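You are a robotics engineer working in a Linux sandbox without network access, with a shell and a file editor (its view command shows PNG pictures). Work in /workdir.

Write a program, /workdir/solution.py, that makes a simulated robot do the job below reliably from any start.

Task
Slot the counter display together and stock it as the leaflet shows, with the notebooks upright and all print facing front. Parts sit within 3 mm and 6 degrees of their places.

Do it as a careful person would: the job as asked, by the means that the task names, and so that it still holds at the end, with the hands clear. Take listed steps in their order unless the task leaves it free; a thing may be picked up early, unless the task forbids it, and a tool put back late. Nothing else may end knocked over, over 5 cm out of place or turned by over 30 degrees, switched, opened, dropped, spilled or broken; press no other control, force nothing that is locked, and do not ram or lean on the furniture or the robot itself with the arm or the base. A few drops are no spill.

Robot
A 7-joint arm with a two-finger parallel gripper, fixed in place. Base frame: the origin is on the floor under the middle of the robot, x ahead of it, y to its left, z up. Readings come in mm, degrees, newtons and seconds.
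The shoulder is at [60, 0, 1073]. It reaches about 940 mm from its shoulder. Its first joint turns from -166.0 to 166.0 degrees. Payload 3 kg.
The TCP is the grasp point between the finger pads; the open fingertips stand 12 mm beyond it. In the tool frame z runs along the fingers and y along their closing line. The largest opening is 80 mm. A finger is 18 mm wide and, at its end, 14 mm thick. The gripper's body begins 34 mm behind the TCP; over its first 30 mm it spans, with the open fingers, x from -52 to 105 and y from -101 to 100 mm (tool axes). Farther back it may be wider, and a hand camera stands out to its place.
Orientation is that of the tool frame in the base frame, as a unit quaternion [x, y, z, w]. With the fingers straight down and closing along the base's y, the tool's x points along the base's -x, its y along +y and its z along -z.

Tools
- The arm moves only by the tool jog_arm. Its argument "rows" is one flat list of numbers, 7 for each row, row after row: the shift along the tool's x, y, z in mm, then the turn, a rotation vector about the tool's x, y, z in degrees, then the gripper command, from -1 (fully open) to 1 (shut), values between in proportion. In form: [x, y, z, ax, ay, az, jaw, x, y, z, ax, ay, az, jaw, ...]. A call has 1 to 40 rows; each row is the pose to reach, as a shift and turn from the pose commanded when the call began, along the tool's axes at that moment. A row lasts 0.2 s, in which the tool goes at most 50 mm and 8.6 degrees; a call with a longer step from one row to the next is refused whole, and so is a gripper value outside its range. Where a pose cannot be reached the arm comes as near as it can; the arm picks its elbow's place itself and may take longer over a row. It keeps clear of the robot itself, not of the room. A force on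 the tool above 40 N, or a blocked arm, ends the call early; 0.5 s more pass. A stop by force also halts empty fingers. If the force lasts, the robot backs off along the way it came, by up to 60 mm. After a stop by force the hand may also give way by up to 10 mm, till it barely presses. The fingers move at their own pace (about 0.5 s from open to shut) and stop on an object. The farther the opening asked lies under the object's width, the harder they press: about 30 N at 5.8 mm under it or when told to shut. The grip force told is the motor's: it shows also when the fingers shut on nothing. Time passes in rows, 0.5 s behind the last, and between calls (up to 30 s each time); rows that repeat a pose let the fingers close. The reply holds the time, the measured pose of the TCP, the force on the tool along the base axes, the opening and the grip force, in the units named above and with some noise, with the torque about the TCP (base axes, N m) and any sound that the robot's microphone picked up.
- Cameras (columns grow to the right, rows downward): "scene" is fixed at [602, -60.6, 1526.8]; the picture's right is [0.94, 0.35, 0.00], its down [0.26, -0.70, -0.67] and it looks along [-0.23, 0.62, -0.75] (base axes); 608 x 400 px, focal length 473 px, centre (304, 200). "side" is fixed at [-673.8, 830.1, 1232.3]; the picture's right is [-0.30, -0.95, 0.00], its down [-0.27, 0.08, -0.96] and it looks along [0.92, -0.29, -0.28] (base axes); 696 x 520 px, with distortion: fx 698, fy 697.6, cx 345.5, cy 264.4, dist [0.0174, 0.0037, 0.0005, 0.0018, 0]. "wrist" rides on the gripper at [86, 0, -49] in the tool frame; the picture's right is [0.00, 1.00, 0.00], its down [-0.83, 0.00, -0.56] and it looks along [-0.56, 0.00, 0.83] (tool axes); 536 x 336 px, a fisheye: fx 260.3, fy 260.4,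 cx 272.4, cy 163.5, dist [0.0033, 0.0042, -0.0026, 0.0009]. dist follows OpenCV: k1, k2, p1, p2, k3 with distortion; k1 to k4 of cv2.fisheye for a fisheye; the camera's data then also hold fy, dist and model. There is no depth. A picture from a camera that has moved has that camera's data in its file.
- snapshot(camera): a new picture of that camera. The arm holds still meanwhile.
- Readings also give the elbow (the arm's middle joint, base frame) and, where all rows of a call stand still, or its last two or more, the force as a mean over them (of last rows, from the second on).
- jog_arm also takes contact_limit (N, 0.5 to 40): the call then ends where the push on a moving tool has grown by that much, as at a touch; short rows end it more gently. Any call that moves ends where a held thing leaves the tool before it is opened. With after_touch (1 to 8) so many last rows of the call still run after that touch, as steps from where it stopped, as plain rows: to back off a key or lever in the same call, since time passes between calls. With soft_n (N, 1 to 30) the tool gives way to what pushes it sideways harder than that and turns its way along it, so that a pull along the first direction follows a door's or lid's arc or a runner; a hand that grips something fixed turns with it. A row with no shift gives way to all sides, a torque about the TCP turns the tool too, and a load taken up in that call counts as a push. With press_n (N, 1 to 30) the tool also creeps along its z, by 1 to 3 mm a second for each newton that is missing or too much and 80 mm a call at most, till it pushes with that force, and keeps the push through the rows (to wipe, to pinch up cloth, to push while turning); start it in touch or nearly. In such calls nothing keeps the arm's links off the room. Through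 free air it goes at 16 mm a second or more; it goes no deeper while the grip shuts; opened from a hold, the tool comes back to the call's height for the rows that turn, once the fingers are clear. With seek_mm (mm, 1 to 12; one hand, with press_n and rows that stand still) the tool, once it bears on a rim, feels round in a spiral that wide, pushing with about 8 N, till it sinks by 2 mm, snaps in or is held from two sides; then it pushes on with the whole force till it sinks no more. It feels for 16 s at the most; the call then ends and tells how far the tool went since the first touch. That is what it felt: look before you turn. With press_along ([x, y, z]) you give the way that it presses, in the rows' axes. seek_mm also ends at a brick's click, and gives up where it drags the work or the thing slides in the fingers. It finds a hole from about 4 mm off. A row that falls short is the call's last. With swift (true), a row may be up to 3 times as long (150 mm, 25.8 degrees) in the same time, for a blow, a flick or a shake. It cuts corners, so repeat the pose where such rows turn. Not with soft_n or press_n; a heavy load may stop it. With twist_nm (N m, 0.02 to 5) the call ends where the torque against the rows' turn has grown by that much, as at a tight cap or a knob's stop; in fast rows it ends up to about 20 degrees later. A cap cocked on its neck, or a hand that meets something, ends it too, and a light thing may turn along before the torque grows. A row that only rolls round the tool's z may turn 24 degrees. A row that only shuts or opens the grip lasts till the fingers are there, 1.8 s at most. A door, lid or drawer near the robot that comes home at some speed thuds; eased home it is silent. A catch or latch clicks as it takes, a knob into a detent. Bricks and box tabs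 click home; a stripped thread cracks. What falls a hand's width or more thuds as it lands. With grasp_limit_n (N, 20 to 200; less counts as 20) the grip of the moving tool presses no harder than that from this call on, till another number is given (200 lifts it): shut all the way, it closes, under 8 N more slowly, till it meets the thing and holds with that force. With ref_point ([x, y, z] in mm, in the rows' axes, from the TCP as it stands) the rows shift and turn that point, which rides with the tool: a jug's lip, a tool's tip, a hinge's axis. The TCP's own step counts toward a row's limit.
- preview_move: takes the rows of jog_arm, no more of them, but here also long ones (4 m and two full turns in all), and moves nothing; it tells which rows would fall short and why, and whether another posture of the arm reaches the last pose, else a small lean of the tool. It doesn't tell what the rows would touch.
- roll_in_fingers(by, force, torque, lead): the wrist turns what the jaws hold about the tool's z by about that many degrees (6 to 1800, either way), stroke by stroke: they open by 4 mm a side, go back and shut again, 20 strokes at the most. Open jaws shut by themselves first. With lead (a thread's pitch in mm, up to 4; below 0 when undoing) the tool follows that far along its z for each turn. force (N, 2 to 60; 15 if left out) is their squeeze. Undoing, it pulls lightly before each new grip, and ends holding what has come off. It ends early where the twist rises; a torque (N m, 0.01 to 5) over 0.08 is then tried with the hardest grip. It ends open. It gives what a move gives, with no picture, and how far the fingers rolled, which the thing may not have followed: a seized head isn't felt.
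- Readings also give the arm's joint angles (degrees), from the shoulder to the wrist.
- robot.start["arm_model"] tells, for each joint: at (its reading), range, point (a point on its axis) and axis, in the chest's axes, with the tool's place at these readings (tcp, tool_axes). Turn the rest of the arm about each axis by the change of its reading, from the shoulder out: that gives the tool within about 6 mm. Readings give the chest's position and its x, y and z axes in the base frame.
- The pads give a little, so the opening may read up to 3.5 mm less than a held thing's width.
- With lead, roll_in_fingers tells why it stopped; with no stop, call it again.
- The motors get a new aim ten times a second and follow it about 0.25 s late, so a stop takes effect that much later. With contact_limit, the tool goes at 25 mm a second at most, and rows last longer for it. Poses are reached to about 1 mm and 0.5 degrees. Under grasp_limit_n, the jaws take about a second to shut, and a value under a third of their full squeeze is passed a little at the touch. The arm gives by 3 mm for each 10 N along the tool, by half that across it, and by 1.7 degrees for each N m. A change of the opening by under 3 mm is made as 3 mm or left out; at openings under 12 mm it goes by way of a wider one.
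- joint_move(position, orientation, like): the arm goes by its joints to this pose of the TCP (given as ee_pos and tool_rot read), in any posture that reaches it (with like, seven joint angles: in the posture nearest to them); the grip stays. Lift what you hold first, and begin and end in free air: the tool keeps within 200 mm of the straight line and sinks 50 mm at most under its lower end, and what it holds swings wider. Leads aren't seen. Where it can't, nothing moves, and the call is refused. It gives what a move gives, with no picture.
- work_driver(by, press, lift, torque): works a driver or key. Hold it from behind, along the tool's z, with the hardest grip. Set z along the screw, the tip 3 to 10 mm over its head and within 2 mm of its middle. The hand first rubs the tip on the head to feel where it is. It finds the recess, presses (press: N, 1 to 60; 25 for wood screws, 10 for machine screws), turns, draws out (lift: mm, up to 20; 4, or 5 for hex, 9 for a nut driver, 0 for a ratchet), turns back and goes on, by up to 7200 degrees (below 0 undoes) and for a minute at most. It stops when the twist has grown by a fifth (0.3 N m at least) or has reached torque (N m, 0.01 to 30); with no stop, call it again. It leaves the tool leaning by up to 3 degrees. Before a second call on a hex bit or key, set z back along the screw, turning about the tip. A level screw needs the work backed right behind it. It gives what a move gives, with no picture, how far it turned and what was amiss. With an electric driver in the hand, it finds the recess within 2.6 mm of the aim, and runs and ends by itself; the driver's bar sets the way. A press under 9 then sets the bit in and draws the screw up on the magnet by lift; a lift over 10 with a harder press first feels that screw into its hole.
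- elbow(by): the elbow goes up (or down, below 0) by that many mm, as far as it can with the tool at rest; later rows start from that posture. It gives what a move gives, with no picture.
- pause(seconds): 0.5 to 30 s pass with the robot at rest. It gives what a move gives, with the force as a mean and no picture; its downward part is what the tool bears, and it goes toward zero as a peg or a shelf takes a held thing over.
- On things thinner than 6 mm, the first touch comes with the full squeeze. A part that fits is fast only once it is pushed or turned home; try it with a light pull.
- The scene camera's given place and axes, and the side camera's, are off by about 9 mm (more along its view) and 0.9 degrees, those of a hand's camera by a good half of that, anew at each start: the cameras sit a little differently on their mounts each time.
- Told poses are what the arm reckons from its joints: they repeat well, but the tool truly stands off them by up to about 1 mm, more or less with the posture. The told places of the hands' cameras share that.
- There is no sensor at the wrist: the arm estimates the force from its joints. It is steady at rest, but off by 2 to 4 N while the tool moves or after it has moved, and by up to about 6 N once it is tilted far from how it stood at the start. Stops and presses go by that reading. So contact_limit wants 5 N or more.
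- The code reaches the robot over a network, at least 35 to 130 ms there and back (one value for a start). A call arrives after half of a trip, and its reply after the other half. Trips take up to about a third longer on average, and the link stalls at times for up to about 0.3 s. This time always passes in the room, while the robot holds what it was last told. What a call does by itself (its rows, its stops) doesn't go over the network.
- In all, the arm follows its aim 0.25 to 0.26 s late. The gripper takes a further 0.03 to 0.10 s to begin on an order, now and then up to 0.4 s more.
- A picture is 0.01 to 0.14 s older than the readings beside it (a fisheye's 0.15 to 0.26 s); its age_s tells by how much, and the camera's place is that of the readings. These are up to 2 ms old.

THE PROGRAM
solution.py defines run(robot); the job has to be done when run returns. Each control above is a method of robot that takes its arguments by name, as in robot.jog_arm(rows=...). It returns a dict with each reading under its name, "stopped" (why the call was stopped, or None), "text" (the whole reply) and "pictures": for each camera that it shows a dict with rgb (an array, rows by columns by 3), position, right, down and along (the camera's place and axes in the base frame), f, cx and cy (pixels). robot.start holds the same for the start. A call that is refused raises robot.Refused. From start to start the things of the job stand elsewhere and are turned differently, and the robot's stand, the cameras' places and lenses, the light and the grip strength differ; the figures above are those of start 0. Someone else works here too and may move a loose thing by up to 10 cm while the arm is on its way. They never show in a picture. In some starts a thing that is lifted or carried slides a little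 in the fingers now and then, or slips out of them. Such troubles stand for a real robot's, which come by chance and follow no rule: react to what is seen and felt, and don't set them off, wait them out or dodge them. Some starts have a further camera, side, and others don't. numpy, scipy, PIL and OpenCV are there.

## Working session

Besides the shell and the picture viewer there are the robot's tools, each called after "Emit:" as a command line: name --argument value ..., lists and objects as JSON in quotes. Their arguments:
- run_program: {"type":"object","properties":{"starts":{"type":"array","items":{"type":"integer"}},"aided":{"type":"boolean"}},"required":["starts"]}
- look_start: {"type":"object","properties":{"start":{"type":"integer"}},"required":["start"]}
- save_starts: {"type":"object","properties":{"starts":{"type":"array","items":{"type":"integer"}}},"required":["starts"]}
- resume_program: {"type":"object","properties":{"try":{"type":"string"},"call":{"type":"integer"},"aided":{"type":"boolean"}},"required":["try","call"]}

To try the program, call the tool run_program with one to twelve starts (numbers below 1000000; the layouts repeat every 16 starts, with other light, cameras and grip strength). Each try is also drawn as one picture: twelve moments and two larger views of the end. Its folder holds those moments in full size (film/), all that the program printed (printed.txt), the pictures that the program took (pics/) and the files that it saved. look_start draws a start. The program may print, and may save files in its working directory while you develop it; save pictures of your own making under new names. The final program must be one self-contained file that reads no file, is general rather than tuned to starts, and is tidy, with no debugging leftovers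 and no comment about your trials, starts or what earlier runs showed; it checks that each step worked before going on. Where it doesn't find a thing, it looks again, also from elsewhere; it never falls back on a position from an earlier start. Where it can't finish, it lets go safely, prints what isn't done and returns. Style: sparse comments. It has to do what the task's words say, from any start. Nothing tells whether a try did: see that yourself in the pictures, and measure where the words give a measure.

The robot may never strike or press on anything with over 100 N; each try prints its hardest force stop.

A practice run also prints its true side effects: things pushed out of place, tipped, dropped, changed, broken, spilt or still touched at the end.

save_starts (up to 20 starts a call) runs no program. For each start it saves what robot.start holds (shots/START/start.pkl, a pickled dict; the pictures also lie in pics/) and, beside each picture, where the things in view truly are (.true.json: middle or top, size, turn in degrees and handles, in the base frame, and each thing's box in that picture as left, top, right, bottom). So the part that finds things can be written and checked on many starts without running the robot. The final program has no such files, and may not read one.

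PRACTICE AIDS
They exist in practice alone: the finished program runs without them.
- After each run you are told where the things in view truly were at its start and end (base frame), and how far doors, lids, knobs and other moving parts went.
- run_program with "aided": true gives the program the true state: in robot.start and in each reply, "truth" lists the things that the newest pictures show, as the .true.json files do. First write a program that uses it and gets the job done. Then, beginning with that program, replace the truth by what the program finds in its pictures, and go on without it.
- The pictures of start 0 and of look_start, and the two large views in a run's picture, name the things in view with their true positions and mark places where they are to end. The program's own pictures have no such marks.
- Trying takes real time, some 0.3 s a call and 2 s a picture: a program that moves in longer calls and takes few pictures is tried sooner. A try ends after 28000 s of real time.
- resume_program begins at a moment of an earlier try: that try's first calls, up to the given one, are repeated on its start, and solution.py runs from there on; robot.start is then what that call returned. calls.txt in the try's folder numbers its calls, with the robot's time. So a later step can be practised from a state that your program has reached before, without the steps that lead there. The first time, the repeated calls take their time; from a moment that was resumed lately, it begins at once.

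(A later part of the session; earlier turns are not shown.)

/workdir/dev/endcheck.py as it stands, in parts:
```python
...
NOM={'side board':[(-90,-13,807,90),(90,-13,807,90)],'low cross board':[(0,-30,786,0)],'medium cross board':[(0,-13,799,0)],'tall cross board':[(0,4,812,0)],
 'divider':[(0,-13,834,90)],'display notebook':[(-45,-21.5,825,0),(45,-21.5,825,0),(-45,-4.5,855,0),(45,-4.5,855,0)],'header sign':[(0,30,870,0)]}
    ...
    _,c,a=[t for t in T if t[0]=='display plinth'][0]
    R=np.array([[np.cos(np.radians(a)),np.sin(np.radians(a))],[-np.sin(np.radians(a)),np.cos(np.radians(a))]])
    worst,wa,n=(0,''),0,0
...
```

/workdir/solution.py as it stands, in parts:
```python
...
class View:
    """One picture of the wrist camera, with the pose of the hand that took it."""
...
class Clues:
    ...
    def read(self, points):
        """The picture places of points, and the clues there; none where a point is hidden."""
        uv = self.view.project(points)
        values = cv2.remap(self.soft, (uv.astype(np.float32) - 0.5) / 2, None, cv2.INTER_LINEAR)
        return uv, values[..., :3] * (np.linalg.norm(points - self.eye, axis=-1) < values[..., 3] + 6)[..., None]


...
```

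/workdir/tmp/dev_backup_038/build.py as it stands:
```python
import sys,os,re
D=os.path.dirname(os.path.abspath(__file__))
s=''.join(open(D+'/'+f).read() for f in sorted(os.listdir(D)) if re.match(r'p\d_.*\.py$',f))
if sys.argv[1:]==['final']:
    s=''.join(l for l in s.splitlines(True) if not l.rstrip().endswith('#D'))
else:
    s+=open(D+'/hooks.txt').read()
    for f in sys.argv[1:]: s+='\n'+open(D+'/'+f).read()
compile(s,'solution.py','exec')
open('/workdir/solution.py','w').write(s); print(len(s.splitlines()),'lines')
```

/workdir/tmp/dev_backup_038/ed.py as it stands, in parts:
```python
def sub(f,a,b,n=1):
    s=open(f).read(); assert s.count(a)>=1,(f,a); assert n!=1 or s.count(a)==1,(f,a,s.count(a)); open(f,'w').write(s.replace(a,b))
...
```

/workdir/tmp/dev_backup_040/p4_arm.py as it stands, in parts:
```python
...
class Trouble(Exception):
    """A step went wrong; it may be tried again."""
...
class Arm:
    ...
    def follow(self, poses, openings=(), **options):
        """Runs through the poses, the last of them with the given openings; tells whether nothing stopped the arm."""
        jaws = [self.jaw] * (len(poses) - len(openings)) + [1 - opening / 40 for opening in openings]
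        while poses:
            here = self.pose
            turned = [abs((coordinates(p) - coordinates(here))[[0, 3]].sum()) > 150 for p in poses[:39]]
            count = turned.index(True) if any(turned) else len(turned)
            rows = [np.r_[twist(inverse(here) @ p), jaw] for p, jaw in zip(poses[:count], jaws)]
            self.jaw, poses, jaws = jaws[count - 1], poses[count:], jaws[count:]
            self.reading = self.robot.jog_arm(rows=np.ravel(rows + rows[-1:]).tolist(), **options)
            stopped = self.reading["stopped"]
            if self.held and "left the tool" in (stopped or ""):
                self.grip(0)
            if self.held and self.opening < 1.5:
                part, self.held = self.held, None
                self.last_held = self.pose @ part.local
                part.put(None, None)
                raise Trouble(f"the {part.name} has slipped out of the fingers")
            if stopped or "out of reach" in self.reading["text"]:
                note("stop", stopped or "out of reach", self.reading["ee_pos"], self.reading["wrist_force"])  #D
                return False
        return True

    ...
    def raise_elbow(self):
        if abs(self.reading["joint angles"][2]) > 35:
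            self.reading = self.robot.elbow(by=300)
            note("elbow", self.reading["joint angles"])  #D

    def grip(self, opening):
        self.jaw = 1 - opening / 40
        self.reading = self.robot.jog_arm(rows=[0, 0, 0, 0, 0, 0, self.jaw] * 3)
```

```bash
cd /workdir; sed -n 315,648p solution.py
```

```text
# ---------------------------------------------------------------- seeing

class Lens:
    """The wrist camera's error on its mount, as a pose in the camera's frame."""

    def __init__(self):
        self.local, self.rest = np.eye(4), None


class View:
    """One picture of the wrist camera, with the pose of the hand that took it."""

    def __init__(self, picture, lens, hand, opening):
        self.image = picture["rgb"].astype(np.float32)
        self.lens, self.hand, self.opening = lens, hand, opening
        self.told = pose(picture["position"])
        u, _, vt = np.linalg.svd(np.array([picture["right"], picture["down"], picture["along"]], float).T)
        self.told[:3, :3] = u @ vt
        self.focal = np.array([picture["f"], picture.get("fy", picture["f"])])
        self.centre = np.array([picture["cx"], picture["cy"]])
        self.dist = picture["dist"]

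    @property
    def camera(self):
        return self.told @ self.lens.local

    def project(self, points):
        q = carry(inverse(self.camera), points)
        r = np.hypot(q[..., 0], q[..., 1]) + 1e-9
        angle = np.arctan2(r, q[..., 2])
        bent = angle * np.polyval(list(self.dist[::-1]) + [1], np.minimum(angle, 1.3) ** 2)
        return q[..., :2] * (bent / r)[..., None] * self.focal + self.centre

    def rays(self, uv):
        q = (uv - self.centre) / self.focal
        angle = bent = np.linalg.norm(q, axis=-1, keepdims=True)
        for _ in range(3):
            angle = bent / np.polyval(list(self.dist[::-1]) + [1], angle ** 2)
        return np.concatenate([unit(q) * np.sin(angle), np.cos(angle)], -1) @ self.camera[:3, :3].T

    def inside(self, uv, margin=4):
        height, width = self.image.shape[:2]
        in_circle = np.linalg.norm((uv - self.centre) / self.focal, axis=-1) < 1.02
        return in_circle & (uv > margin).all(-1) & (uv < (width - 1 - margin, height - 1 - margin)).all(-1)

    def sample(self, uv, image=None):
        uv = uv.astype(np.float32)
        return cv2.remap(self.image if image is None else image, uv[..., 0], uv[..., 1], cv2.INTER_LINEAR,
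                         borderMode=cv2.BORDER_REPLICATE)


class Edges:
    """The edges that some bodies should show in a view, and the picture's profile across each.

    Offsets are in pixels, which are widened for what is closer than NEAR unless the hand holds it.
    """
    STEP, NEAR = 0.25, 140.0

    def __init__(self, scene, view, bodies, reach):
        self.view, self.bodies, self.hand = view, bodies, scene.hand
        scene.set_hand(view.hand, view.opening)
        eye, pixel = view.camera[:3, 3], 1 / view.focal[0]
        near = np.array([1 if b.within(scene.hand) else self.NEAR for b in bodies])
        samples = [b.edge_points(eye, 4 * pixel, n) for b, n in zip(bodies, near)]
        self.owner = np.concatenate([np.full(len(p), k) for k, (p, _) in enumerate(samples)])
        self.local = np.vstack([p for p, _ in samples])
        tangent = np.vstack([t @ b.world[:3, :3].T for b, (_, t) in zip(bodies, samples)])
        points = self.points()
        across = np.cross(unit(points - eye), tangent)
        keep = np.flatnonzero(view.inside(view.project(points)) & (np.linalg.norm(across, axis=1) > 0.1))
        points, across, tangent = points[keep], unit(across[keep]), tangent[keep]

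        distance, rays, known = np.linalg.norm(points - eye, axis=1), unit(points - eye), scene.known()
        scale = np.maximum(near[self.owner[keep]] / distance, 1)[:, None]
        seen = cast(known, eye, rays)[0] > distance - 0.5
        sides = (cast(known, eye, unit(rays + k * pixel * scale * across)) for k in (-0.9, 0.9))
        depths, _, materials, normals = zip(*sides)
        seen &= np.abs(np.array(depths) - distance).min(0) < 6 * pixel * scale[:, 0] * distance
        left, right = (PALETTE[m] * (0.78 + 0.22 * n[:, 2:].clip(-0.5, 1)) for m, n in zip(materials, normals))
        crease = materials[0] == materials[1]
        change = np.where(crease[:, None], 0.2 * left * ((normals[0] * normals[1]).sum(1) < 0.6)[:, None], right - left)
        contrast = np.linalg.norm(change, axis=1) / ((left + right).mean(1) / 2 + 15)
        use = seen & (contrast > 0.2)
        self.owner, self.local = self.owner[keep[use]], self.local[keep[use]]
        points, across, tangent, change, contrast, crease, scale = (
            v[use] for v in (points, across, tangent, change, contrast, crease, scale))
        self.weight = np.minimum(contrast / 0.8, 1)

        self.uv = view.project(points)
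        along = unit(view.project(points + 0.1 * tangent) - self.uv)
        normal = along[:, ::-1] * (-1, 1)
        normal *= np.sign(((view.project(points + 0.1 * across) - self.uv) * normal).sum(1))[:, None]
        self.normal, self.offsets = normal / scale, np.arange(-reach - 3, reach + 3.01, self.STEP)
        self.slope = self.strength = np.zeros((0, len(self.offsets)))
        if len(points):
            track = self.uv[:, None] + self.offsets[:, None] * (normal * scale)[:, None]
            profile = sum(view.sample(track + k * along[:, None]) for k in (-0.8, 0, 0.8)) / 3
            gradient = gaussian_filter1d(profile, 0.6 / self.STEP, axis=1, order=1) / self.STEP
            level = gaussian_filter1d(profile.mean(2), 1.5 / self.STEP, axis=1) + 15
            self.slope = (gradient * unit(change)[:, None]).sum(2)
            self.slope[crease] = np.abs(self.slope[crease])
            agreement = (self.slope / (np.linalg.norm(gradient, axis=2) + 1e-3)).clip(0, 1)
            self.strength = (self.slope * agreement / level / contrast[:, None] / 0.2).clip(0, 1) * view.inside(track, 1)

    def points(self):
        self.hand.local, points = self.view.hand, np.zeros_like(self.local)
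        for k, body in enumerate(self.bodies):
            points[self.owner == k] = carry(body.world, self.local[self.owner == k])
        return points

    def shifts(self):
        return ((self.view.project(self.points()) - self.uv) * self.normal).sum(1)

    def jacobian(self, thing, pivot):
        """Pixels across each edge for each mm and degree that a body, or the lens, moves in its frame."""
        points = self.points()
        if isinstance(thing, Lens):
            frame, follows = self.view.camera, -np.ones(len(points))
        else:
            frame, follows = thing.world @ pose(pivot), np.array([b.within(thing) for b in self.bodies])[self.owner]
        here = self.view.project(points)
        slopes = np.stack([((self.view.project(points + 0.01 * axis) - here) * self.normal).sum(1) * 100
                           for axis in frame[:3, :3].T], 1)
        arms = carry(inverse(frame), points)
        return np.c_[slopes, np.radians(np.cross(arms, slopes))] * follows[:, None]

    def match(self, window):
        """The nearest fitting edge in the picture for each point: its offset and how sure it is."""
        slope, expected = self.slope, self.shifts()
        peak = np.zeros(slope.shape, bool)
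        peak[:, 1:-1] = (slope[:, 1:-1] >= slope[:, :-2]) & (slope[:, 1:-1] > slope[:, 2:])
        away = (self.offsets - expected[:, None]) / window
        best = (peak * self.strength * np.exp(-away ** 2 / 2) * (np.abs(away) < 2)).argmax(1).clip(1, slope.shape[1] - 2)
        row = np.arange(len(best))
        a, b, c = (slope[row, best + k] for k in (-1, 0, 1))
        found = self.offsets[best] + self.STEP * (0.5 * (a - c) / np.minimum(a - 2 * b + c, -1e-6)).clip(-1, 1)
        sure = self.strength[row, best] * peak[row, best] * (np.abs(away[row, best]) < 2)
        return found, np.where(sure > 0.2, sure, 0)

    def support(self, body=None):
        """The share of the expected edges that the picture shows where they should be."""
        found, sure = self.match(1.0)
        weight = self.weight * (1 if body is None else self.owner == self.bodies.index(body))
        good = (sure > 0.25) & (np.abs(found - self.shifts()) < 0.9)
        return (weight * good).sum() / (weight.sum() + 2)


def nudge(thing, step, pivot=(0, 0, 0)):
    thing.local = thing.local @ pose(pivot) @ pose(step[:3], step[3:]) @ pose(-np.asarray(pivot))


def search(scene, view, body, spans, pivot=(0, 0, 0), reach=24):
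    """Moves a body to where its edges fit best, within spans of shift and turn."""
    edges = Edges(scene, view, scene.group(body), reach)
    if len(edges.uv) < 8:
        return
    pick = np.linspace(0, len(edges.uv) - 1, min(len(edges.uv), 500)).astype(int)
    jacobian = edges.jacobian(body, pivot)[pick]
    pixels = np.sqrt((jacobian ** 2).mean(0)) * spans
    axes = [np.linspace(-s, s, 2 * int(np.clip(np.ceil(n / 0.9), 1, 14)) + 1) if s else [0] for s, n in zip(spans, pixels)]
    steps = np.array(list(itertools.product(*axes)), np.float32)
    strength = gaussian_filter1d(edges.strength[pick], 0.5 / edges.STEP, axis=1) * edges.weight[pick, None]
    strength[:, [0, -1]] = 0
    index = np.rint((steps @ jacobian.T.astype(np.float32) - edges.offsets[0]) / edges.STEP).astype(np.int32)
    score = strength[np.arange(len(pick)), index.clip(0, len(edges.offsets) - 1)].sum(1)
    score *= 1 - 0.04 * np.linalg.norm(steps / np.maximum(spans, 1e-6), axis=1)
    nudge(body, steps[score.argmax()], pivot)


def offset(thing, pivot=(0, 0, 0)):
    """How far a part is shifted at pivot, and turned, from its rest pose."""
    return twist(pose(-np.asarray(pivot)) @ inverse(thing.rest) @ thing.local @ pose(pivot))


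def refine(scene, views, freedom, windows=(2.0, 1.0, 0.7), pivot=(0, 0, 0), also=()):
    """Fits poses to the edges in the views. freedom gives each thing's likely error in shift and turn."""
    things = list(freedom)
    bodies = [b for b in scene.known() if any(b.within(t) for t in things)] + list(also)
    sigma = np.maximum(np.concatenate([freedom[t] for t in things]), 1e-3)
    total = np.concatenate([np.zeros(6) if t.rest is None else offset(t, pivot) for t in things])
    for window in windows:
        sets = [Edges(scene, view, bodies, 2 * window + 1) for view in views]
        jacobian = np.vstack([np.hstack([e.jacobian(t, pivot) for t in things]) for e in sets])
        matches = [e.match(window) for e in sets]
        gap = np.concatenate([found for found, _ in matches])
        weight = np.concatenate([sure * e.weight for (_, sure), e in zip(matches, sets)])
        step = np.zeros(len(sigma))
        for _ in range(6):
            w = weight / (1 + ((gap - jacobian @ step) / (0.5 * window)) ** 2) / 0.6 ** 2
            normal = jacobian.T @ (jacobian * w[:, None]) + np.diag(sigma ** -2)
            step = np.linalg.solve(normal, jacobian.T @ (w * gap) - total / sigma ** 2)
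        total += step
        for thing, part in zip(things, step.reshape(-1, 6)):
            nudge(thing, part, pivot)
    return sets


TONE = np.array([[1, 1, 1], [3, 0, -3], [-1.5, 3, -1.5]], np.float32) / 3
KINDS = {"edge": "holder", "face": "holder", "post": "holder", "pages": "plinth", "slot": "plinth"}
CELL = 6.0
MOUNT = (4, 4, 7, 0.6, 0.6, 0.6)


def tones(view):
    """Log brightness and two log colour ratios of each pixel, taken against the table's, and how washed out it is."""
    image = cv2.GaussianBlur(view.image, (0, 0), 0.8)
    logs = np.log(image + 8) @ TONE.T
    ring = np.array([[polar(a, r, TABLE) for r in range(380, 900, 15)] for a in range(0, 360, 2)])
    uv = view.project(ring)
    ground = view.sample(uv, logs)[view.inside(uv)]
    table = np.median(ground[ground[:, 1] <= np.quantile(ground[:, 1], 0.25)], 0)
    for _ in range(3):
        table = np.median(ground[(np.abs(ground - table) <= (0.6, 0.07, 0.07)).all(1)], 0)
    return logs - table, ((image.mean(2) - 230) / 15).clip(0, 1)


def likenesses(view):
    """For each kind of surface, how much each pixel looks like it, from 0 to 1."""
    tone, washed = tones(view)
    likes = {}
    for kind in ("table", "plinth", "holder", "orange", "green", "blue", "red", "black"):
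        centre = TONE @ np.log((np.array(COLOURS[kind]) + 8) / (np.array(COLOURS["table"]) + 8))
        darker, lighter = {"table": (-0.6, 0.3), "holder": (-0.2, 0.7), "plinth": (-0.2, 0.1)}.get(kind, (-0.5, 0))
        away, hue = tone - centre, centre * (0, 1, 1)
        away -= away[..., :1].clip(darker, lighter) * (1, 0.1 * (kind == "table"), 0)
        away -= (away @ hue / (hue @ hue + 1e-6)).clip(-0.1, 0.3)[..., None] * hue
        spread = np.array([0.35, 0.07, 0.05]) + np.array([0, 0.1, 0.1]) * np.linalg.norm(hue)
        likes[kind] = np.exp(-0.5 * ((away / spread) ** 2).sum(-1)) * (1 - washed) + washed * (kind == "plinth")
    total = sum(likes.values()) + 0.1
    likes = {kind: (1.1 * like / total).astype(np.float32) for kind, like in likes.items()}
    busy = cv2.blur(np.abs(tone[..., 0] - cv2.blur(tone[..., 0], (7, 7))), (21, 21))
    likes["paper"] = (1.3 * cv2.blur(likes["plinth"], (5, 5)) * (busy / 0.06).clip(0, 1)).astype(np.float32)
    return likes


def unhidden(scene, view, base):
    """A mask of the pixels where base could show."""
    scene.set_hand(view.hand, view.opening)
    covered = np.zeros(view.image.shape[:2], np.uint8)
    for body in (b for b in scene.known() if b.within(scene.hand) or (base is scene.leaflet and b is not base)):
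        for solid in body.solids:
            outline = cv2.convexHull(view.project(carry(body.world, solid.corners)).astype(np.int32))
            cv2.fillConvexPoly(covered, outline, 1)
    return 1 - cv2.dilate(covered, np.ones((9, 9), np.uint8)).astype(np.float32)


def template(scene, base, eye):
    """Points on a standing thing and on the table round it, with what each should look like from eye."""
    bodies = scene.group(base)
    lo, hi = base.corners.min(0) - 10, base.corners.max(0) + 10
    ring = [(x, y, 0) for x in np.linspace(lo[0], hi[0], 25) for y in (lo[1], hi[1])]
    ring += [(x, y, 0) for y in np.linspace(lo[1], hi[1], 25) for x in (lo[0], hi[0])]
    if base is scene.leaflet:
        ring = [p for p in ring if p[1] < 100]
    points = np.vstack([carry(b.world, b.skin) for b in bodies] + [carry(base.world, ring)])
    if base is scene.leaflet:
        points = points[points[:, 2] < TABLE + 130]
    distance = np.linalg.norm(points - eye, axis=1)
    depth, _, material, _ = cast(bodies, eye, unit(points - eye))
    kinds = np.array([KINDS.get(m, m) for m in MATERIALS])[material]
    seen = np.abs(depth - distance) < 1
    seen[:-len(ring)] &= kinds[:-len(ring)] != "table"
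    local, entries = carry(inverse(base.world), points), []
    for kind in np.unique(kinds[seen]):
        mine = local[seen & (kinds == kind)]
        count = min(len(mine), 60 if kind == "table" else int(4 * np.sqrt(len(mine))))
        entries += [(kind, p) for p in mine[np.random.default_rng(0).permutation(len(mine))[:count]]]
    return entries


def candidates(scene, views, base, entries, centre, span, count):
    """The best few places and headings on the table for a template."""
    half, margin = int(span / CELL), int(270 / CELL)
    ticks = np.arange(-half - margin, half + margin + 1) * CELL
    grid = np.stack(np.meshgrid(centre[0] + ticks, centre[1] + ticks, indexing="ij"), -1)
    likes, masks = [likenesses(v) for v in views], [unhidden(scene, v, base) for v in views]

    @functools.cache
    def projected(level):
        points = np.dstack([grid, np.full(grid.shape[:2], TABLE + level)])
        return [(uv, v.inside(uv) * v.sample(uv, mask)) for v, mask in zip(views, masks) for uv in [v.project(points)]]

    @functools.cache
    def chart(kind, level):
        levels = (0, 24) if kind == "table" else (level,)  # a thing hides the table behind its foot
        total = sum(np.max([v.sample(projected(z)[k][0], likes[k][kind]) for z in levels], 0) * projected(level)[k][1]
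                    for k, v in enumerate(views))
        return ((total + 0.03) / (sum(seen for _, seen in projected(level)) + 0.1)).astype(np.float32)

    places = np.array([p for _, p in entries])
    _, groups, counts = np.unique([kind for kind, _ in entries], return_inverse=True, return_counts=True)
    yaws, size = np.arange(0, 360, 5), 2 * half + 1
    score = np.zeros((len(yaws), size, size), np.float32)
    for layer, yaw in zip(score, yaws):
        cells = np.rint(carry(standing(0, 0, 0, yaw), places)[:, :2] / CELL).astype(int) + margin
        sums = np.zeros((len(counts), size, size), np.float32)
        for (kind, p), group, (i, j) in zip(entries, groups, cells):
            sums[group] += chart(kind, round(p[2] / 12) * 12)[i:i + size, j:j + size]
        layer += np.exp(np.average(np.log(sums / counts[:, None, None] + 0.1), 0, counts)) - 0.1
        if base is scene.leaflet:  # it is set up to be read from the robot's side
            layer *= np.abs(wrap(bearing(grid[margin:-margin, margin:-margin].transpose(2, 0, 1)) - yaw - 90)) < 45
    found = []
    for _ in range(count):
        k, i, j = np.unravel_index(score.argmax(), score.shape)
        found.append((score[k, i, j], standing(*grid[i + margin, j + margin], TABLE, yaws[k])))
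        score[(k + np.arange(-2, 3)) % len(yaws), max(i - 3, 0):i + 4, max(j - 3, 0):j + 4] = 0
    return found


def find(scene, views, base, calibrated=True):
    """Searches the views for a thing that stands on the table; tells whether it was found."""
    before, lens = base.local, views[0].lens
    if before is None:
        base.local = standing(0, 0, TABLE)
        eye = np.array([0, 0 if base is scene.plinth else -300 if base is scene.leaflet else -150, TABLE + 420])
        centre, span = np.mean([v.hand[:2, 3] for v in views], 0), 620
    else:
        eye, centre, span = views[-1].camera[:3, 3], before[:2, 3], 170
    mount, results = lens.local, []
    for colour_score, guess in candidates(scene, views, base, template(scene, base, eye), centre, span, 8):
        base.local = guess
        view = min(views, key=lambda v: np.linalg.norm(v.project(guess[:3, 3] + (0, 0, 30)) - v.centre))
        search(scene, view, base, (14, 14, 0, 0, 0, 6))
        freedom = {base: (10, 10, 0, 0, 0, 5)} | ({} if calibrated else {lens: MOUNT})
        edges, = refine(scene, [view], freedom, (3, 2, 1))
        results.append((edges.support(), colour_score, base.local))
        lens.local = mount
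    support, colour_score, best = max(results, key=lambda r: r[0] + r[1])
    found = support > 0.5 and colour_score > 0.4
    base.local = best if found else before
    return found


# ---------------------------------------------------------------- finding a fallen part
```

```bash
cd /workdir; ls runs | sed 's/_start.*//' | uniq -c | tr '\n' ' '; echo; for d in runs/*; do if grep -q -s "slipped out" $d/printed.txt $d/notes.txt; then forced=$(grep -c -E "x4|forced|FORCE|DROP" $d/solution.py); echo "$d forced=$forced $(cat $d/printed.txt $d/notes.txt 2>/dev/null| grep -E 'slipped out|Stopped|Not done' | cut -c1-90 | sort -u | tr '\n' '|' | cut -c1-260)"; fi; done | tail -60
```

```text
      1 002       1 003       1 004       1 005       6 006       8 007       1 008       4 009       2 010      12 011       3 012       3 013      10 014      12 015       6 016       3 017       8 018       4 019       1 020       1 021       6 022       1 023       1 024       1 025       1 026       1 027       1 028       1 029       1 030       1 031       1 032       1 033      12 034      12 035       1 036       1 037      12 038      12 039      12 040      12 041       4 042       3 043       3 044       6 045      12 046 
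runs/018_start1 forced=0 green notebook trouble the green notebook has slipped out of the fingers|low cross board trouble the low cross board has slipped out of the fingers|trouble the green notebook has slipped out of the fingers|trouble the low cross board has slipped out of the fin
runs/018_start10 forced=0 Not done: side board, low cross board, medium cross board, tall cross board, divider, gree|Stopped: the side board does not stand up|side board trouble the side board has slipped out of the fingers|trouble the side board has slipped out of the fingers|
runs/018_start14 forced=0 Not done: low cross board, medium cross board, tall cross board, divider, green notebook, |Stopped: the low cross board has fallen where the fingers cannot take it|low cross board trouble the low cross board has slipped out of the fingers|trouble the low cross
runs/018_start15 forced=0 Not done: low cross board, medium cross board, tall cross board, divider, green notebook, |Stopped: the low cross board has fallen where the fingers cannot take it|low cross board trouble the low cross board has slipped out of the fingers|trouble the low cross
runs/018_start5 forced=0 Not done: tall cross board, divider, green notebook, red notebook, blue notebook, black no|Stopped: the tall cross board has fallen where the fingers cannot take it|tall cross board trouble the tall cross board has slipped out of the fingers|trouble the tall c
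runs/018_start6 forced=0 Not done: side board, side board, low cross board, medium cross board, tall cross board, d|Stopped: the side board does not stand up|side board trouble the side board has slipped out of the fingers|trouble the side board has slipped out of the fingers|
runs/018_start9 forced=0 Not done: tall cross board, divider, green notebook, red notebook, blue notebook, black no|Stopped: the tall cross board has fallen where the fingers cannot take it|side board trouble the side board has slipped out of the fingers|tall cross board trouble the t
runs/019_start15 forced=0 side board trouble the side board has slipped out of the fingers|trouble the side board has slipped out of the fingers|
runs/022_start15 forced=0 medium cross board trouble the medium cross board has slipped out of the fingers|trouble the medium cross board has slipped out of the fingers|
runs/022_start9 forced=0 side board trouble the side board has slipped out of the fingers|trouble the side board has slipped out of the fingers|
runs/034_start105 forced=0 low cross board trouble the low cross board has slipped out of the fingers|medium cross board trouble the medium cross board has slipped out of the fingers|trouble the low cross board has slipped out of the fingers|trouble the medium cross board has slipped ou
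runs/035_start112 forced=0 header trouble the header has slipped out of the fingers|trouble the header has slipped out of the fingers|
runs/035_start113 forced=0 header trouble the header has slipped out of the fingers|trouble the header has slipped out of the fingers|
runs/035_start114 forced=0 Not done: header|Stopped: the header has fallen and is nowhere to be seen|header trouble the header has slipped out of the fingers|trouble the header has slipped out of the fingers|
runs/035_start115 forced=0 Not done: header|Stopped: the header has fallen where the fingers cannot take it|header trouble the header has slipped out of the fingers|trouble the header has slipped out of the fingers|
runs/035_start116 forced=0 header trouble the header has slipped out of the fingers|side board trouble the side board has slipped out of the fingers|trouble the header has slipped out of the fingers|trouble the side board has slipped out of the fingers|
runs/035_start117 forced=0 Not done: header|Stopped: the header has fallen where the fingers cannot take it|blue notebook trouble the blue notebook has slipped out of the fingers|header trouble the header has slipped out of the fingers|trouble the blue notebook has slipped out of the fi
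runs/035_start118 forced=0 Not done: header|Stopped: the header has fallen where the fingers cannot take it|blue notebook trouble the blue notebook has slipped out of the fingers|header trouble the header has slipped out of the fingers|trouble the blue notebook has slipped out of the fi
runs/035_start119 forced=0 Not done: header|Stopped: the header has fallen where the fingers cannot take it|header trouble the header has slipped out of the fingers|tall cross board trouble the tall cross board has slipped out of the fingers|trouble the header has slipped out of the fin
runs/035_start120 forced=0 green notebook trouble the green notebook has slipped out of the fingers|header trouble the header has slipped out of the fingers|trouble the green notebook has slipped out of the fingers|trouble the header has slipped out of the fingers|
runs/035_start121 forced=0 Not done: red notebook, blue notebook, black notebook, header|Stopped: the red notebook has fallen where the fingers cannot take it|low cross board trouble the low cross board has slipped out of the fingers|red notebook trouble the red notebook has slipped out
runs/035_start122 forced=0 Not done: header|Stopped: the header has fallen where the fingers cannot take it|header trouble the header has slipped out of the fingers|trouble the header has slipped out of the fingers|
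runs/035_start123 forced=0 header trouble the header has slipped out of the fingers|low cross board trouble the low cross board has slipped out of the fingers|trouble the header has slipped out of the fingers|trouble the low cross board has slipped out of the fingers|
runs/038_start124 forced=0 trouble the black notebook has slipped out of the fingers|trouble the low cross board has slipped out of the fingers|trouble the side board has slipped out of the fingers|
runs/038_start125 forced=0 trouble the green notebook has slipped out of the fingers|trouble the red notebook has slipped out of the fingers|trouble the side board has slipped out of the fingers|
runs/038_start126 forced=0 Not done: red notebook, blue notebook, black notebook, header|Stopped: the red notebook has fallen where the fingers cannot take it|trouble the red notebook has slipped out of the fingers|
runs/038_start127 forced=0 trouble the low cross board has slipped out of the fingers|trouble the red notebook has slipped out of the fingers|trouble the tall cross board has slipped out of the fingers|
runs/038_start128 forced=0 Not done: side board, low cross board, medium cross board, tall cross board, divider, gree|Stopped: the fingers met something at the side board|trouble the side board has slipped out of the fingers|
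runs/038_start129 forced=0 Not done: black notebook, header|Stopped: the black notebook has fallen where the fingers cannot take it|trouble the black notebook has slipped out of the fingers|trouble the divider has slipped out of the fingers|
runs/038_start130 forced=0 Not done: side board, side board, low cross board, medium cross board, tall cross board, d|Stopped: the side board has fallen and is nowhere to be seen|trouble the side board has slipped out of the fingers|
runs/038_start131 forced=0 trouble the divider has slipped out of the fingers|trouble the low cross board has slipped out of the fingers|trouble the tall cross board has slipped out of the fingers|
runs/038_start132 forced=0 Not done: black notebook, header|Stopped: the arm fell short|trouble the black notebook has slipped out of the fingers|
runs/038_start133 forced=0 trouble the black notebook has slipped out of the fingers|trouble the green notebook has slipped out of the fingers|trouble the side board has slipped out of the fingers|
runs/038_start134 forced=0 trouble the green notebook has slipped out of the fingers|trouble the medium cross board has slipped out of the fingers|trouble the side board has slipped out of the fingers|
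runs/038_start135 forced=0 Not done: tall cross board, divider, green notebook, red notebook, blue notebook, black no|Stopped: the tall cross board has fallen where the fingers cannot take it|trouble the tall cross board has slipped out of the fingers|
runs/039_start128 forced=0 trouble the black notebook has slipped out of the fingers|trouble the header has slipped out of the fingers|trouble the red notebook has slipped out of the fingers|
runs/039_start129 forced=0 trouble the black notebook has slipped out of the fingers|trouble the green notebook has slipped out of the fingers|
runs/039_start132 forced=0 Not done: green notebook, red notebook, blue notebook, black notebook, header|Stopped: the green notebook has fallen where the fingers cannot take it|trouble the green notebook has slipped out of the fingers|trouble the tall cross board has slipped out of the 
runs/039_start135 forced=0 Not done: low cross board, medium cross board, tall cross board, divider, green notebook, |Stopped: there is no room to move the low cross board|trouble the low cross board has slipped out of the fingers|trouble the side board has slipped out of the fingers|
runs/039_start136 forced=0 Not done: divider, green notebook, red notebook, blue notebook, black notebook, header|Stopped: the divider does not stand up|trouble the divider has slipped out of the fingers|
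runs/039_start137 forced=0 Not done: tall cross board, divider, green notebook, red notebook, blue notebook, black no|Stopped: the tall cross board does not stand up|trouble the side board has slipped out of the fingers|trouble the tall cross board has slipped out of the fingers|
runs/039_start138 forced=0 trouble the green notebook has slipped out of the fingers|
runs/039_start139 forced=0 trouble the green notebook has slipped out of the fingers|trouble the medium cross board has slipped out of the fingers|
runs/039_start140 forced=0 trouble the green notebook has slipped out of the fingers|trouble the side board has slipped out of the fingers|
runs/039_start141 forced=0 trouble the black notebook has slipped out of the fingers|trouble the tall cross board has slipped out of the fingers|
runs/039_start142 forced=0 trouble the header has slipped out of the fingers|trouble the side board has slipped out of the fingers|
runs/039_start143 forced=0 Not done: blue notebook, black notebook, header|Stopped: the blue notebook has fallen where the fingers cannot take it|trouble the blue notebook has slipped out of the fingers|trouble the red notebook has slipped out of the fingers|
runs/040_start126 forced=0 Not done: medium cross board, tall cross board, divider, green notebook, red notebook, blu|Stopped: the medium cross board does not stand up|trouble the low cross board has slipped out of the fingers|trouble the medium cross board has slipped out of the finger
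runs/040_start135 forced=0 trouble the blue notebook has slipped out of the fingers|trouble the side board has slipped out of the fingers|trouble the tall cross board has slipped out of the fingers|
runs/040_start137 forced=0 Not done: tall cross board, divider, green notebook, red notebook, blue notebook, black no|Stopped: the tall cross board has fallen where the fingers cannot take it|trouble the low cross board has slipped out of the fingers|trouble the side board has slipped o
runs/040_start144 forced=0 trouble the divider has slipped out of the fingers|trouble the medium cross board has slipped out of the fingers|trouble the side board has slipped out of the fingers|
runs/040_start145 forced=0 Not done: side board, low cross board, medium cross board, tall cross board, divider, gree|Stopped: the side board was missed|trouble the side board has slipped out of the fingers|
runs/040_start146 forced=0 Not done: side board, side board, low cross board, medium cross board, tall cross board, d|Stopped: the side board has fallen and is nowhere to be seen|trouble the side board has slipped out of the fingers|
runs/040_start147 forced=0 Not done: red notebook, blue notebook, black notebook, header|Stopped: the red notebook has fallen where the fingers cannot take it|trouble the red notebook has slipped out of the fingers|
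runs/040_start148 forced=0 Not done: medium cross board, tall cross board, divider, green notebook, red notebook, blu|Stopped: the medium cross board does not stand up|trouble the medium cross board has slipped out of the fingers|
runs/040_start149 forced=0 Not done: side board, low cross board, medium cross board, tall cross board, divider, gree|Stopped: the side board has fallen and is nowhere to be seen|trouble the side board has slipped out of the fingers|
runs/040_start150 forced=0 trouble the side board has slipped out of the fingers|
runs/040_start151 forced=0 trouble the divider has slipped out of the fingers|trouble the low cross board has slipped out of the fingers|trouble the red notebook has slipped out of the fingers|
runs/040_start152 forced=0 trouble the black notebook has slipped out of the fingers|
runs/046_start3018 forced=0 Trying again: the low cross board has slipped out of the fingers|
```

```bash
cd /workdir/dev; cat x4.txt; cat hooks.txt; cat ed.py; cat summ.py
```

```text
# practice drops during the real job
X_CHANCE, X_HEADER = 0.28, 0.3
_transfer, _close_on, _getattr = Job.transfer, Job.close_on, Spy.__getattr__


def x_transfer(self, step):
    rng = STATE.setdefault('rng', np.random.default_rng(int(abs(self.scene.plinth.local[0, 3]) * 100)))
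    seen = STATE.setdefault('seen', set())
    STATE['arm_drop'] = step.part not in seen and rng.random() < (X_HEADER if step.part.name == "header" else X_CHANCE) and int(rng.integers(3, 30))
    seen.add(step.part)
    try:
        _transfer(self, step)
    finally:
        STATE['drop'] = STATE['arm_drop'] = None


def x_close_on(self, part, hold):
    _close_on(self, part, hold)
    STATE['drop'] = STATE.pop('arm_drop', None)


def x_getattr(self, name):
    f = _getattr(self, name)
    if name != 'jog_arm': return f

    def call(**k):
        rows, left = np.reshape(k['rows'], (-1, 7)), STATE.get('drop')
        if not left or 'contact_limit' in k: return f(**k)
        if left >= len(rows):
            STATE['drop'] = max(left - len(rows), 1)
            return f(**k)
        rows = np.vstack([rows[:left + 2], rows[[min(left + 1, len(rows) - 1)] * 2]])
        rows[left:, 6] = 0.65
        STATE['drop'] = None
        f(rows=rows.ravel().tolist())
        r = f(rows=[0, 0, 0, 0, 0, 0, 1.0] * 3)
        note("X drop", STATE['part'], r['ee_pos'], "shot", len(SHOTS))
        return dict(r, stopped="a held thing left the tool")
    return call


Job.transfer, Job.close_on, Spy.__getattr__ = x_transfer, x_close_on, x_getattr


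# ================================================================ dev hooks
import pickle, time


def fmt(a):
    if isinstance(a, str) or a is None: return str(a)
    if isinstance(a, (float, np.floating)): return '%.2f' % a
    if isinstance(a, (list, tuple, np.ndarray)): return '[' + ' '.join(fmt(x) for x in a) + ']'
    return str(a)


class Stop(Exception): pass


NOTES, SHOTS, STATE = [], [], {}
LOUD = ("=====", "end", "stop!")


def note(*a):
    line = ' '.join(map(fmt, a))
    NOTES.append(line)
    if a[0] in LOUD and a[0] != "=====": print(STATE.get('part', ''), line)
    if a[0] == "=====": STATE['part'] = a[1]


TRUE_NAMES = {"plinth": "display plinth", "header": "header sign"}


def truth_check(job, truth):
    T = truth['things'] if isinstance(truth, dict) else truth
    out = []
    for b in job.scene.known():
        name = TRUE_NAMES.get(b.name, "display notebook" if "notebook" in b.name else b.name)
        mine = [t for t in T if t['name'] == name]
        if not mine or b.name == "leaflet" or b.parent is job.scene.hand and job.scene.hand.local is None: continue
        mid = (b.corners.min(0) + b.corners.max(0)) / 2
        if "notebook" in b.name: mid[0] = 0
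        c = carry(b.world, mid)
        t = min(mine, key=lambda t: np.linalg.norm(t['centre'] - c))
        d = (t['centre'] - c) @ b.world[:3, :3]
        if len(mine) < (4 if "notebook" in name else 2 if "side" in name else 1) and np.linalg.norm(d) > 40: continue
        key = id(b)
        if np.linalg.norm(d - STATE.get(key, 0)) > 2.5:
            STATE[key] = d
            out.append('%s off %s tilt %s' % (b.name, fmt(d.round(1)), t.get('tilt')))
    if out: note("TRUTH", len(SHOTS) - 1, '; '.join(out))


class Spy:
    def __init__(self, robot):
        self._r, self.start, self.Refused, self.n = robot, robot.start, robot.Refused, 0

    def __getattr__(self, name):
        f = getattr(self._r, name)

        def call(**k):
            r = f(**k)
            self.n += 1
            self.last = r
            if 'heard' in r['text']: note("heard", self.n, [l for l in r['text'].split('\n') if 'heard' in l])
            return r
        return call


_look, _run = Arm.look, run


def look(self):
    view = _look(self)
    job, r = STATE['job'], self.robot.last
    job.scene.set_hand(view.hand, view.opening)
    bodies = job.scene.bases + job.scene.parts + [job.scene.hand]
    pic = dict(r['pictures']['wrist'])
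    pic['rgb'] = cv2.imencode('.png', pic['rgb'])[1]
    SHOTS.append(dict(last_held=self.last_held, mount=self.mount, table=job.scene.table, done=[bodies.index(b) for b in job.done], dragged={bodies.index(b): m for b, m in job.dragged.items()}, jaw=self.jaw, pic=pic, hand=view.hand, opening=view.opening, lens=self.lens.local, truth=r.get('truth'), call=self.robot.n,
                      state=[(bodies.index(b.parent) if b.parent else None, b.local, b.rest) for b in bodies], reading={k: v for k, v in self.reading.items() if k not in ('pictures', 'truth', 'text')}))
    note("look", len(SHOTS) - 1, "call", self.robot.n, "t", self.reading['t'], view.hand[:3, 3])
    if r.get('truth') and STATE.get('part'): truth_check(job, r['truth'])
    return view


Arm.look = look


def run(robot):
    job = STATE['job'] = Job(Spy(robot))
    t = time.time()
    try:
        job.run()
    finally:
        note("end", job.robot.n, "calls", len(SHOTS), "pictures", job.arm.reading['t'], "s; real", time.time() - t, "cpu", time.process_time())
        open('notes.txt', 'w').write('\n'.join(NOTES) + '\n')
        pickle.dump(SHOTS, open('shots.pkl', 'wb'))
def sub(f,a,b,n=1):
    s=open(f).read(); assert s.count(a)>=1,(f,a); assert n!=1 or s.count(a)==1,(f,a,s.count(a)); open(f,'w').write(s.replace(a,b))
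def swap(f,start,end,new):
    s=open(f).read(); a=s.index(start); b=s.index(end,a) if end else len(s); open(f,'w').write(s[:a]+new+s[b:])
# summ.py RUNPREFIX : per part, the probes that it took
import sys,re,glob
for d in sorted(glob.glob('/workdir/runs/%s*'%sys.argv[1])):
    o=d.split('_start')[1].ljust(5)
    for l in open(d+'/notes.txt'):
        b=[[float(x) for x in s.split()] for s in re.findall(r'\[([-0-9. ]*)\]',l)]
        w=(l.split() or [""])[0]
        if w=='=====': o+=' |'+l.split()[1][:3]
        if w=='toe': o+=' t%.0f'%b[1][2]
        if w=='stepped': o+=' s%.0f'%b[0][2]
        if w=='insert': o+=' %.0f'%b[1][2]
        if w=='slide': o+=' SLID'+l.split()[1]
        if w=='trouble': o+=' !'+l[8:50].strip()+'!'
        if w=='drag' and 'holder' in l or w=='drag' and 'plinth' in l: o+=' D'
        if w=='end': o+='  T'+l.split()[5]
    print(o)
```

```bash
cd /workdir/dev; cp -r /workdir/dev /workdir/tmp/dev_backup_046; cp /workdir/solution.py /workdir/tmp/solution_046.py
python - <<'EOF'
from ed import *
f='p4_arm.py'
sub(f,'''    def look(self):
        view = View(''','''    def order(self, control, **arguments):
        try:
            self.reading = control(**arguments)
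        except self.robot.Refused as refusal:
            raise Trouble(f"a move was refused: {refusal}") from None

    def look(self):
        view = View(''')
sub(f,'self.reading = self.robot.jog_arm(rows=np.ravel(rows + rows[-1:]).tolist(), **options)','self.order(self.robot.jog_arm, rows=np.ravel(rows + rows[-1:]).tolist(), **options)')
sub(f,'self.reading = self.robot.elbow(by=300)','self.order(self.robot.elbow, by=300)')
sub(f,'''        self.jaw = 1 - opening / 40
        self.reading = self.robot.jog_arm(rows=[0, 0, 0, 0, 0, 0, self.jaw] * 3)''','''        self.jaw = 1 - min(opening, 80) / 40
        self.order(self.robot.jog_arm, rows=[0, 0, 0, 0, 0, 0, self.jaw] * 3)''')
EOF
grep -n "robot\.\(jog\|elbow\|snap\)" p*.py; python build.py final && python lint.py; diff /workdir/tmp/solution_046.py /workdir/solution.py
python - <<'EOF'
s=open('/workdir/dev/endcheck.py').read()
s=s.replace("    R=np.array([[np.cos","""    def res(v):
        R=np.array([[np.cos(np.radians(v[2])),np.sin(np.radians(v[2]))],[-np.sin(np.radians(v[2])),np.cos(np.radians(v[2]))]]); r=list(v[:2]-c0[:2])+[v[2]-a0]
        for name,p,b in T:
            if 'board' in name and name in NOM:
                q=R@(p[:2]-v[:2]); r+=list(q-min(NOM[name],key=lambda m:np.linalg.norm(q-m[:2]))[:2])
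        return r
    c0,a0=c.copy(),a; v=least_squares(res,[c[0],c[1],a],bounds=([c[0]-.5,c[1]-.5,a-.5],[c[0]+.5,c[1]+.5,a+.5])).x; c=np.r_[v[:2],c[2]]; a=v[2]
    R=np.array([[np.cos""",1)
open('/workdir/dev/endcheck.py','w').write(s)
EOF
python endcheck.py ../tmp/e46.txt
```

```text
p4_arm.py:177:        view = View(self.robot.snapshot(camera="wrist")["pictures"]["wrist"], self.lens, None, self.opening)
p4_arm.py:191:            self.order(self.robot.jog_arm, rows=np.ravel(rows + rows[-1:]).tolist(), **options)
p4_arm.py:232:            self.order(self.robot.elbow, by=300)
p4_arm.py:237:        self.order(self.robot.jog_arm, rows=[0, 0, 0, 0, 0, 0, self.jaw] * 3)
2308 lines
unused local candidates 585 {'layer'}
note 0 truth 0 open 0
long lines 0 132
1054a1055,1060
>     def order(self, control, **arguments):
>         try:
>             self.reading = control(**arguments)
>         except self.robot.Refused as refusal:
>             raise Trouble(f"a move was refused: {refusal}") from None
> 
1070c1076
<             self.reading = self.robot.jog_arm(rows=np.ravel(rows + rows[-1:]).tolist(), **options)
---
>             self.order(self.robot.jog_arm, rows=np.ravel(rows + rows[-1:]).tolist(), **options)
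1110c1116
<             self.reading = self.robot.elbow(by=300)
---
>             self.order(self.robot.elbow, by=300)
1113,1114c1119,1120
<         self.jaw = 1 - opening / 40
<         self.reading = self.robot.jog_arm(rows=[0, 0, 0, 0, 0, 0, self.jaw] * 3)
---
>         self.jaw = 1 - min(opening, 80) / 40
>         self.order(self.robot.jog_arm, rows=[0, 0, 0, 0, 0, 0, self.jaw] * 3)
3012 11 parts; worst 1.2 mm (display notebook), 1 deg
3013 11 parts; worst 1.0 mm (divider), 1 deg
3014 11 parts; worst 1.1 mm (display notebook), 1 deg
3015 11 parts; worst 1.4 mm (display notebook), 0 deg
3016 11 parts; worst 1.0 mm (display notebook), 1 deg
3017 11 parts; worst 1.1 mm (divider), 1 deg
3018 11 parts; worst 1.2 mm (display notebook), 1 deg
3019 11 parts; worst 0.9 mm (display notebook), 1 deg
3020 11 parts; worst 1.3 mm (header sign), 1 deg
3021 11 parts; worst 2.8 mm (display notebook), 1 deg
3022 11 parts; worst 1.0 mm (display notebook), 0 deg
3023 11 parts; worst 1.0 mm (display notebook), 0 deg
```

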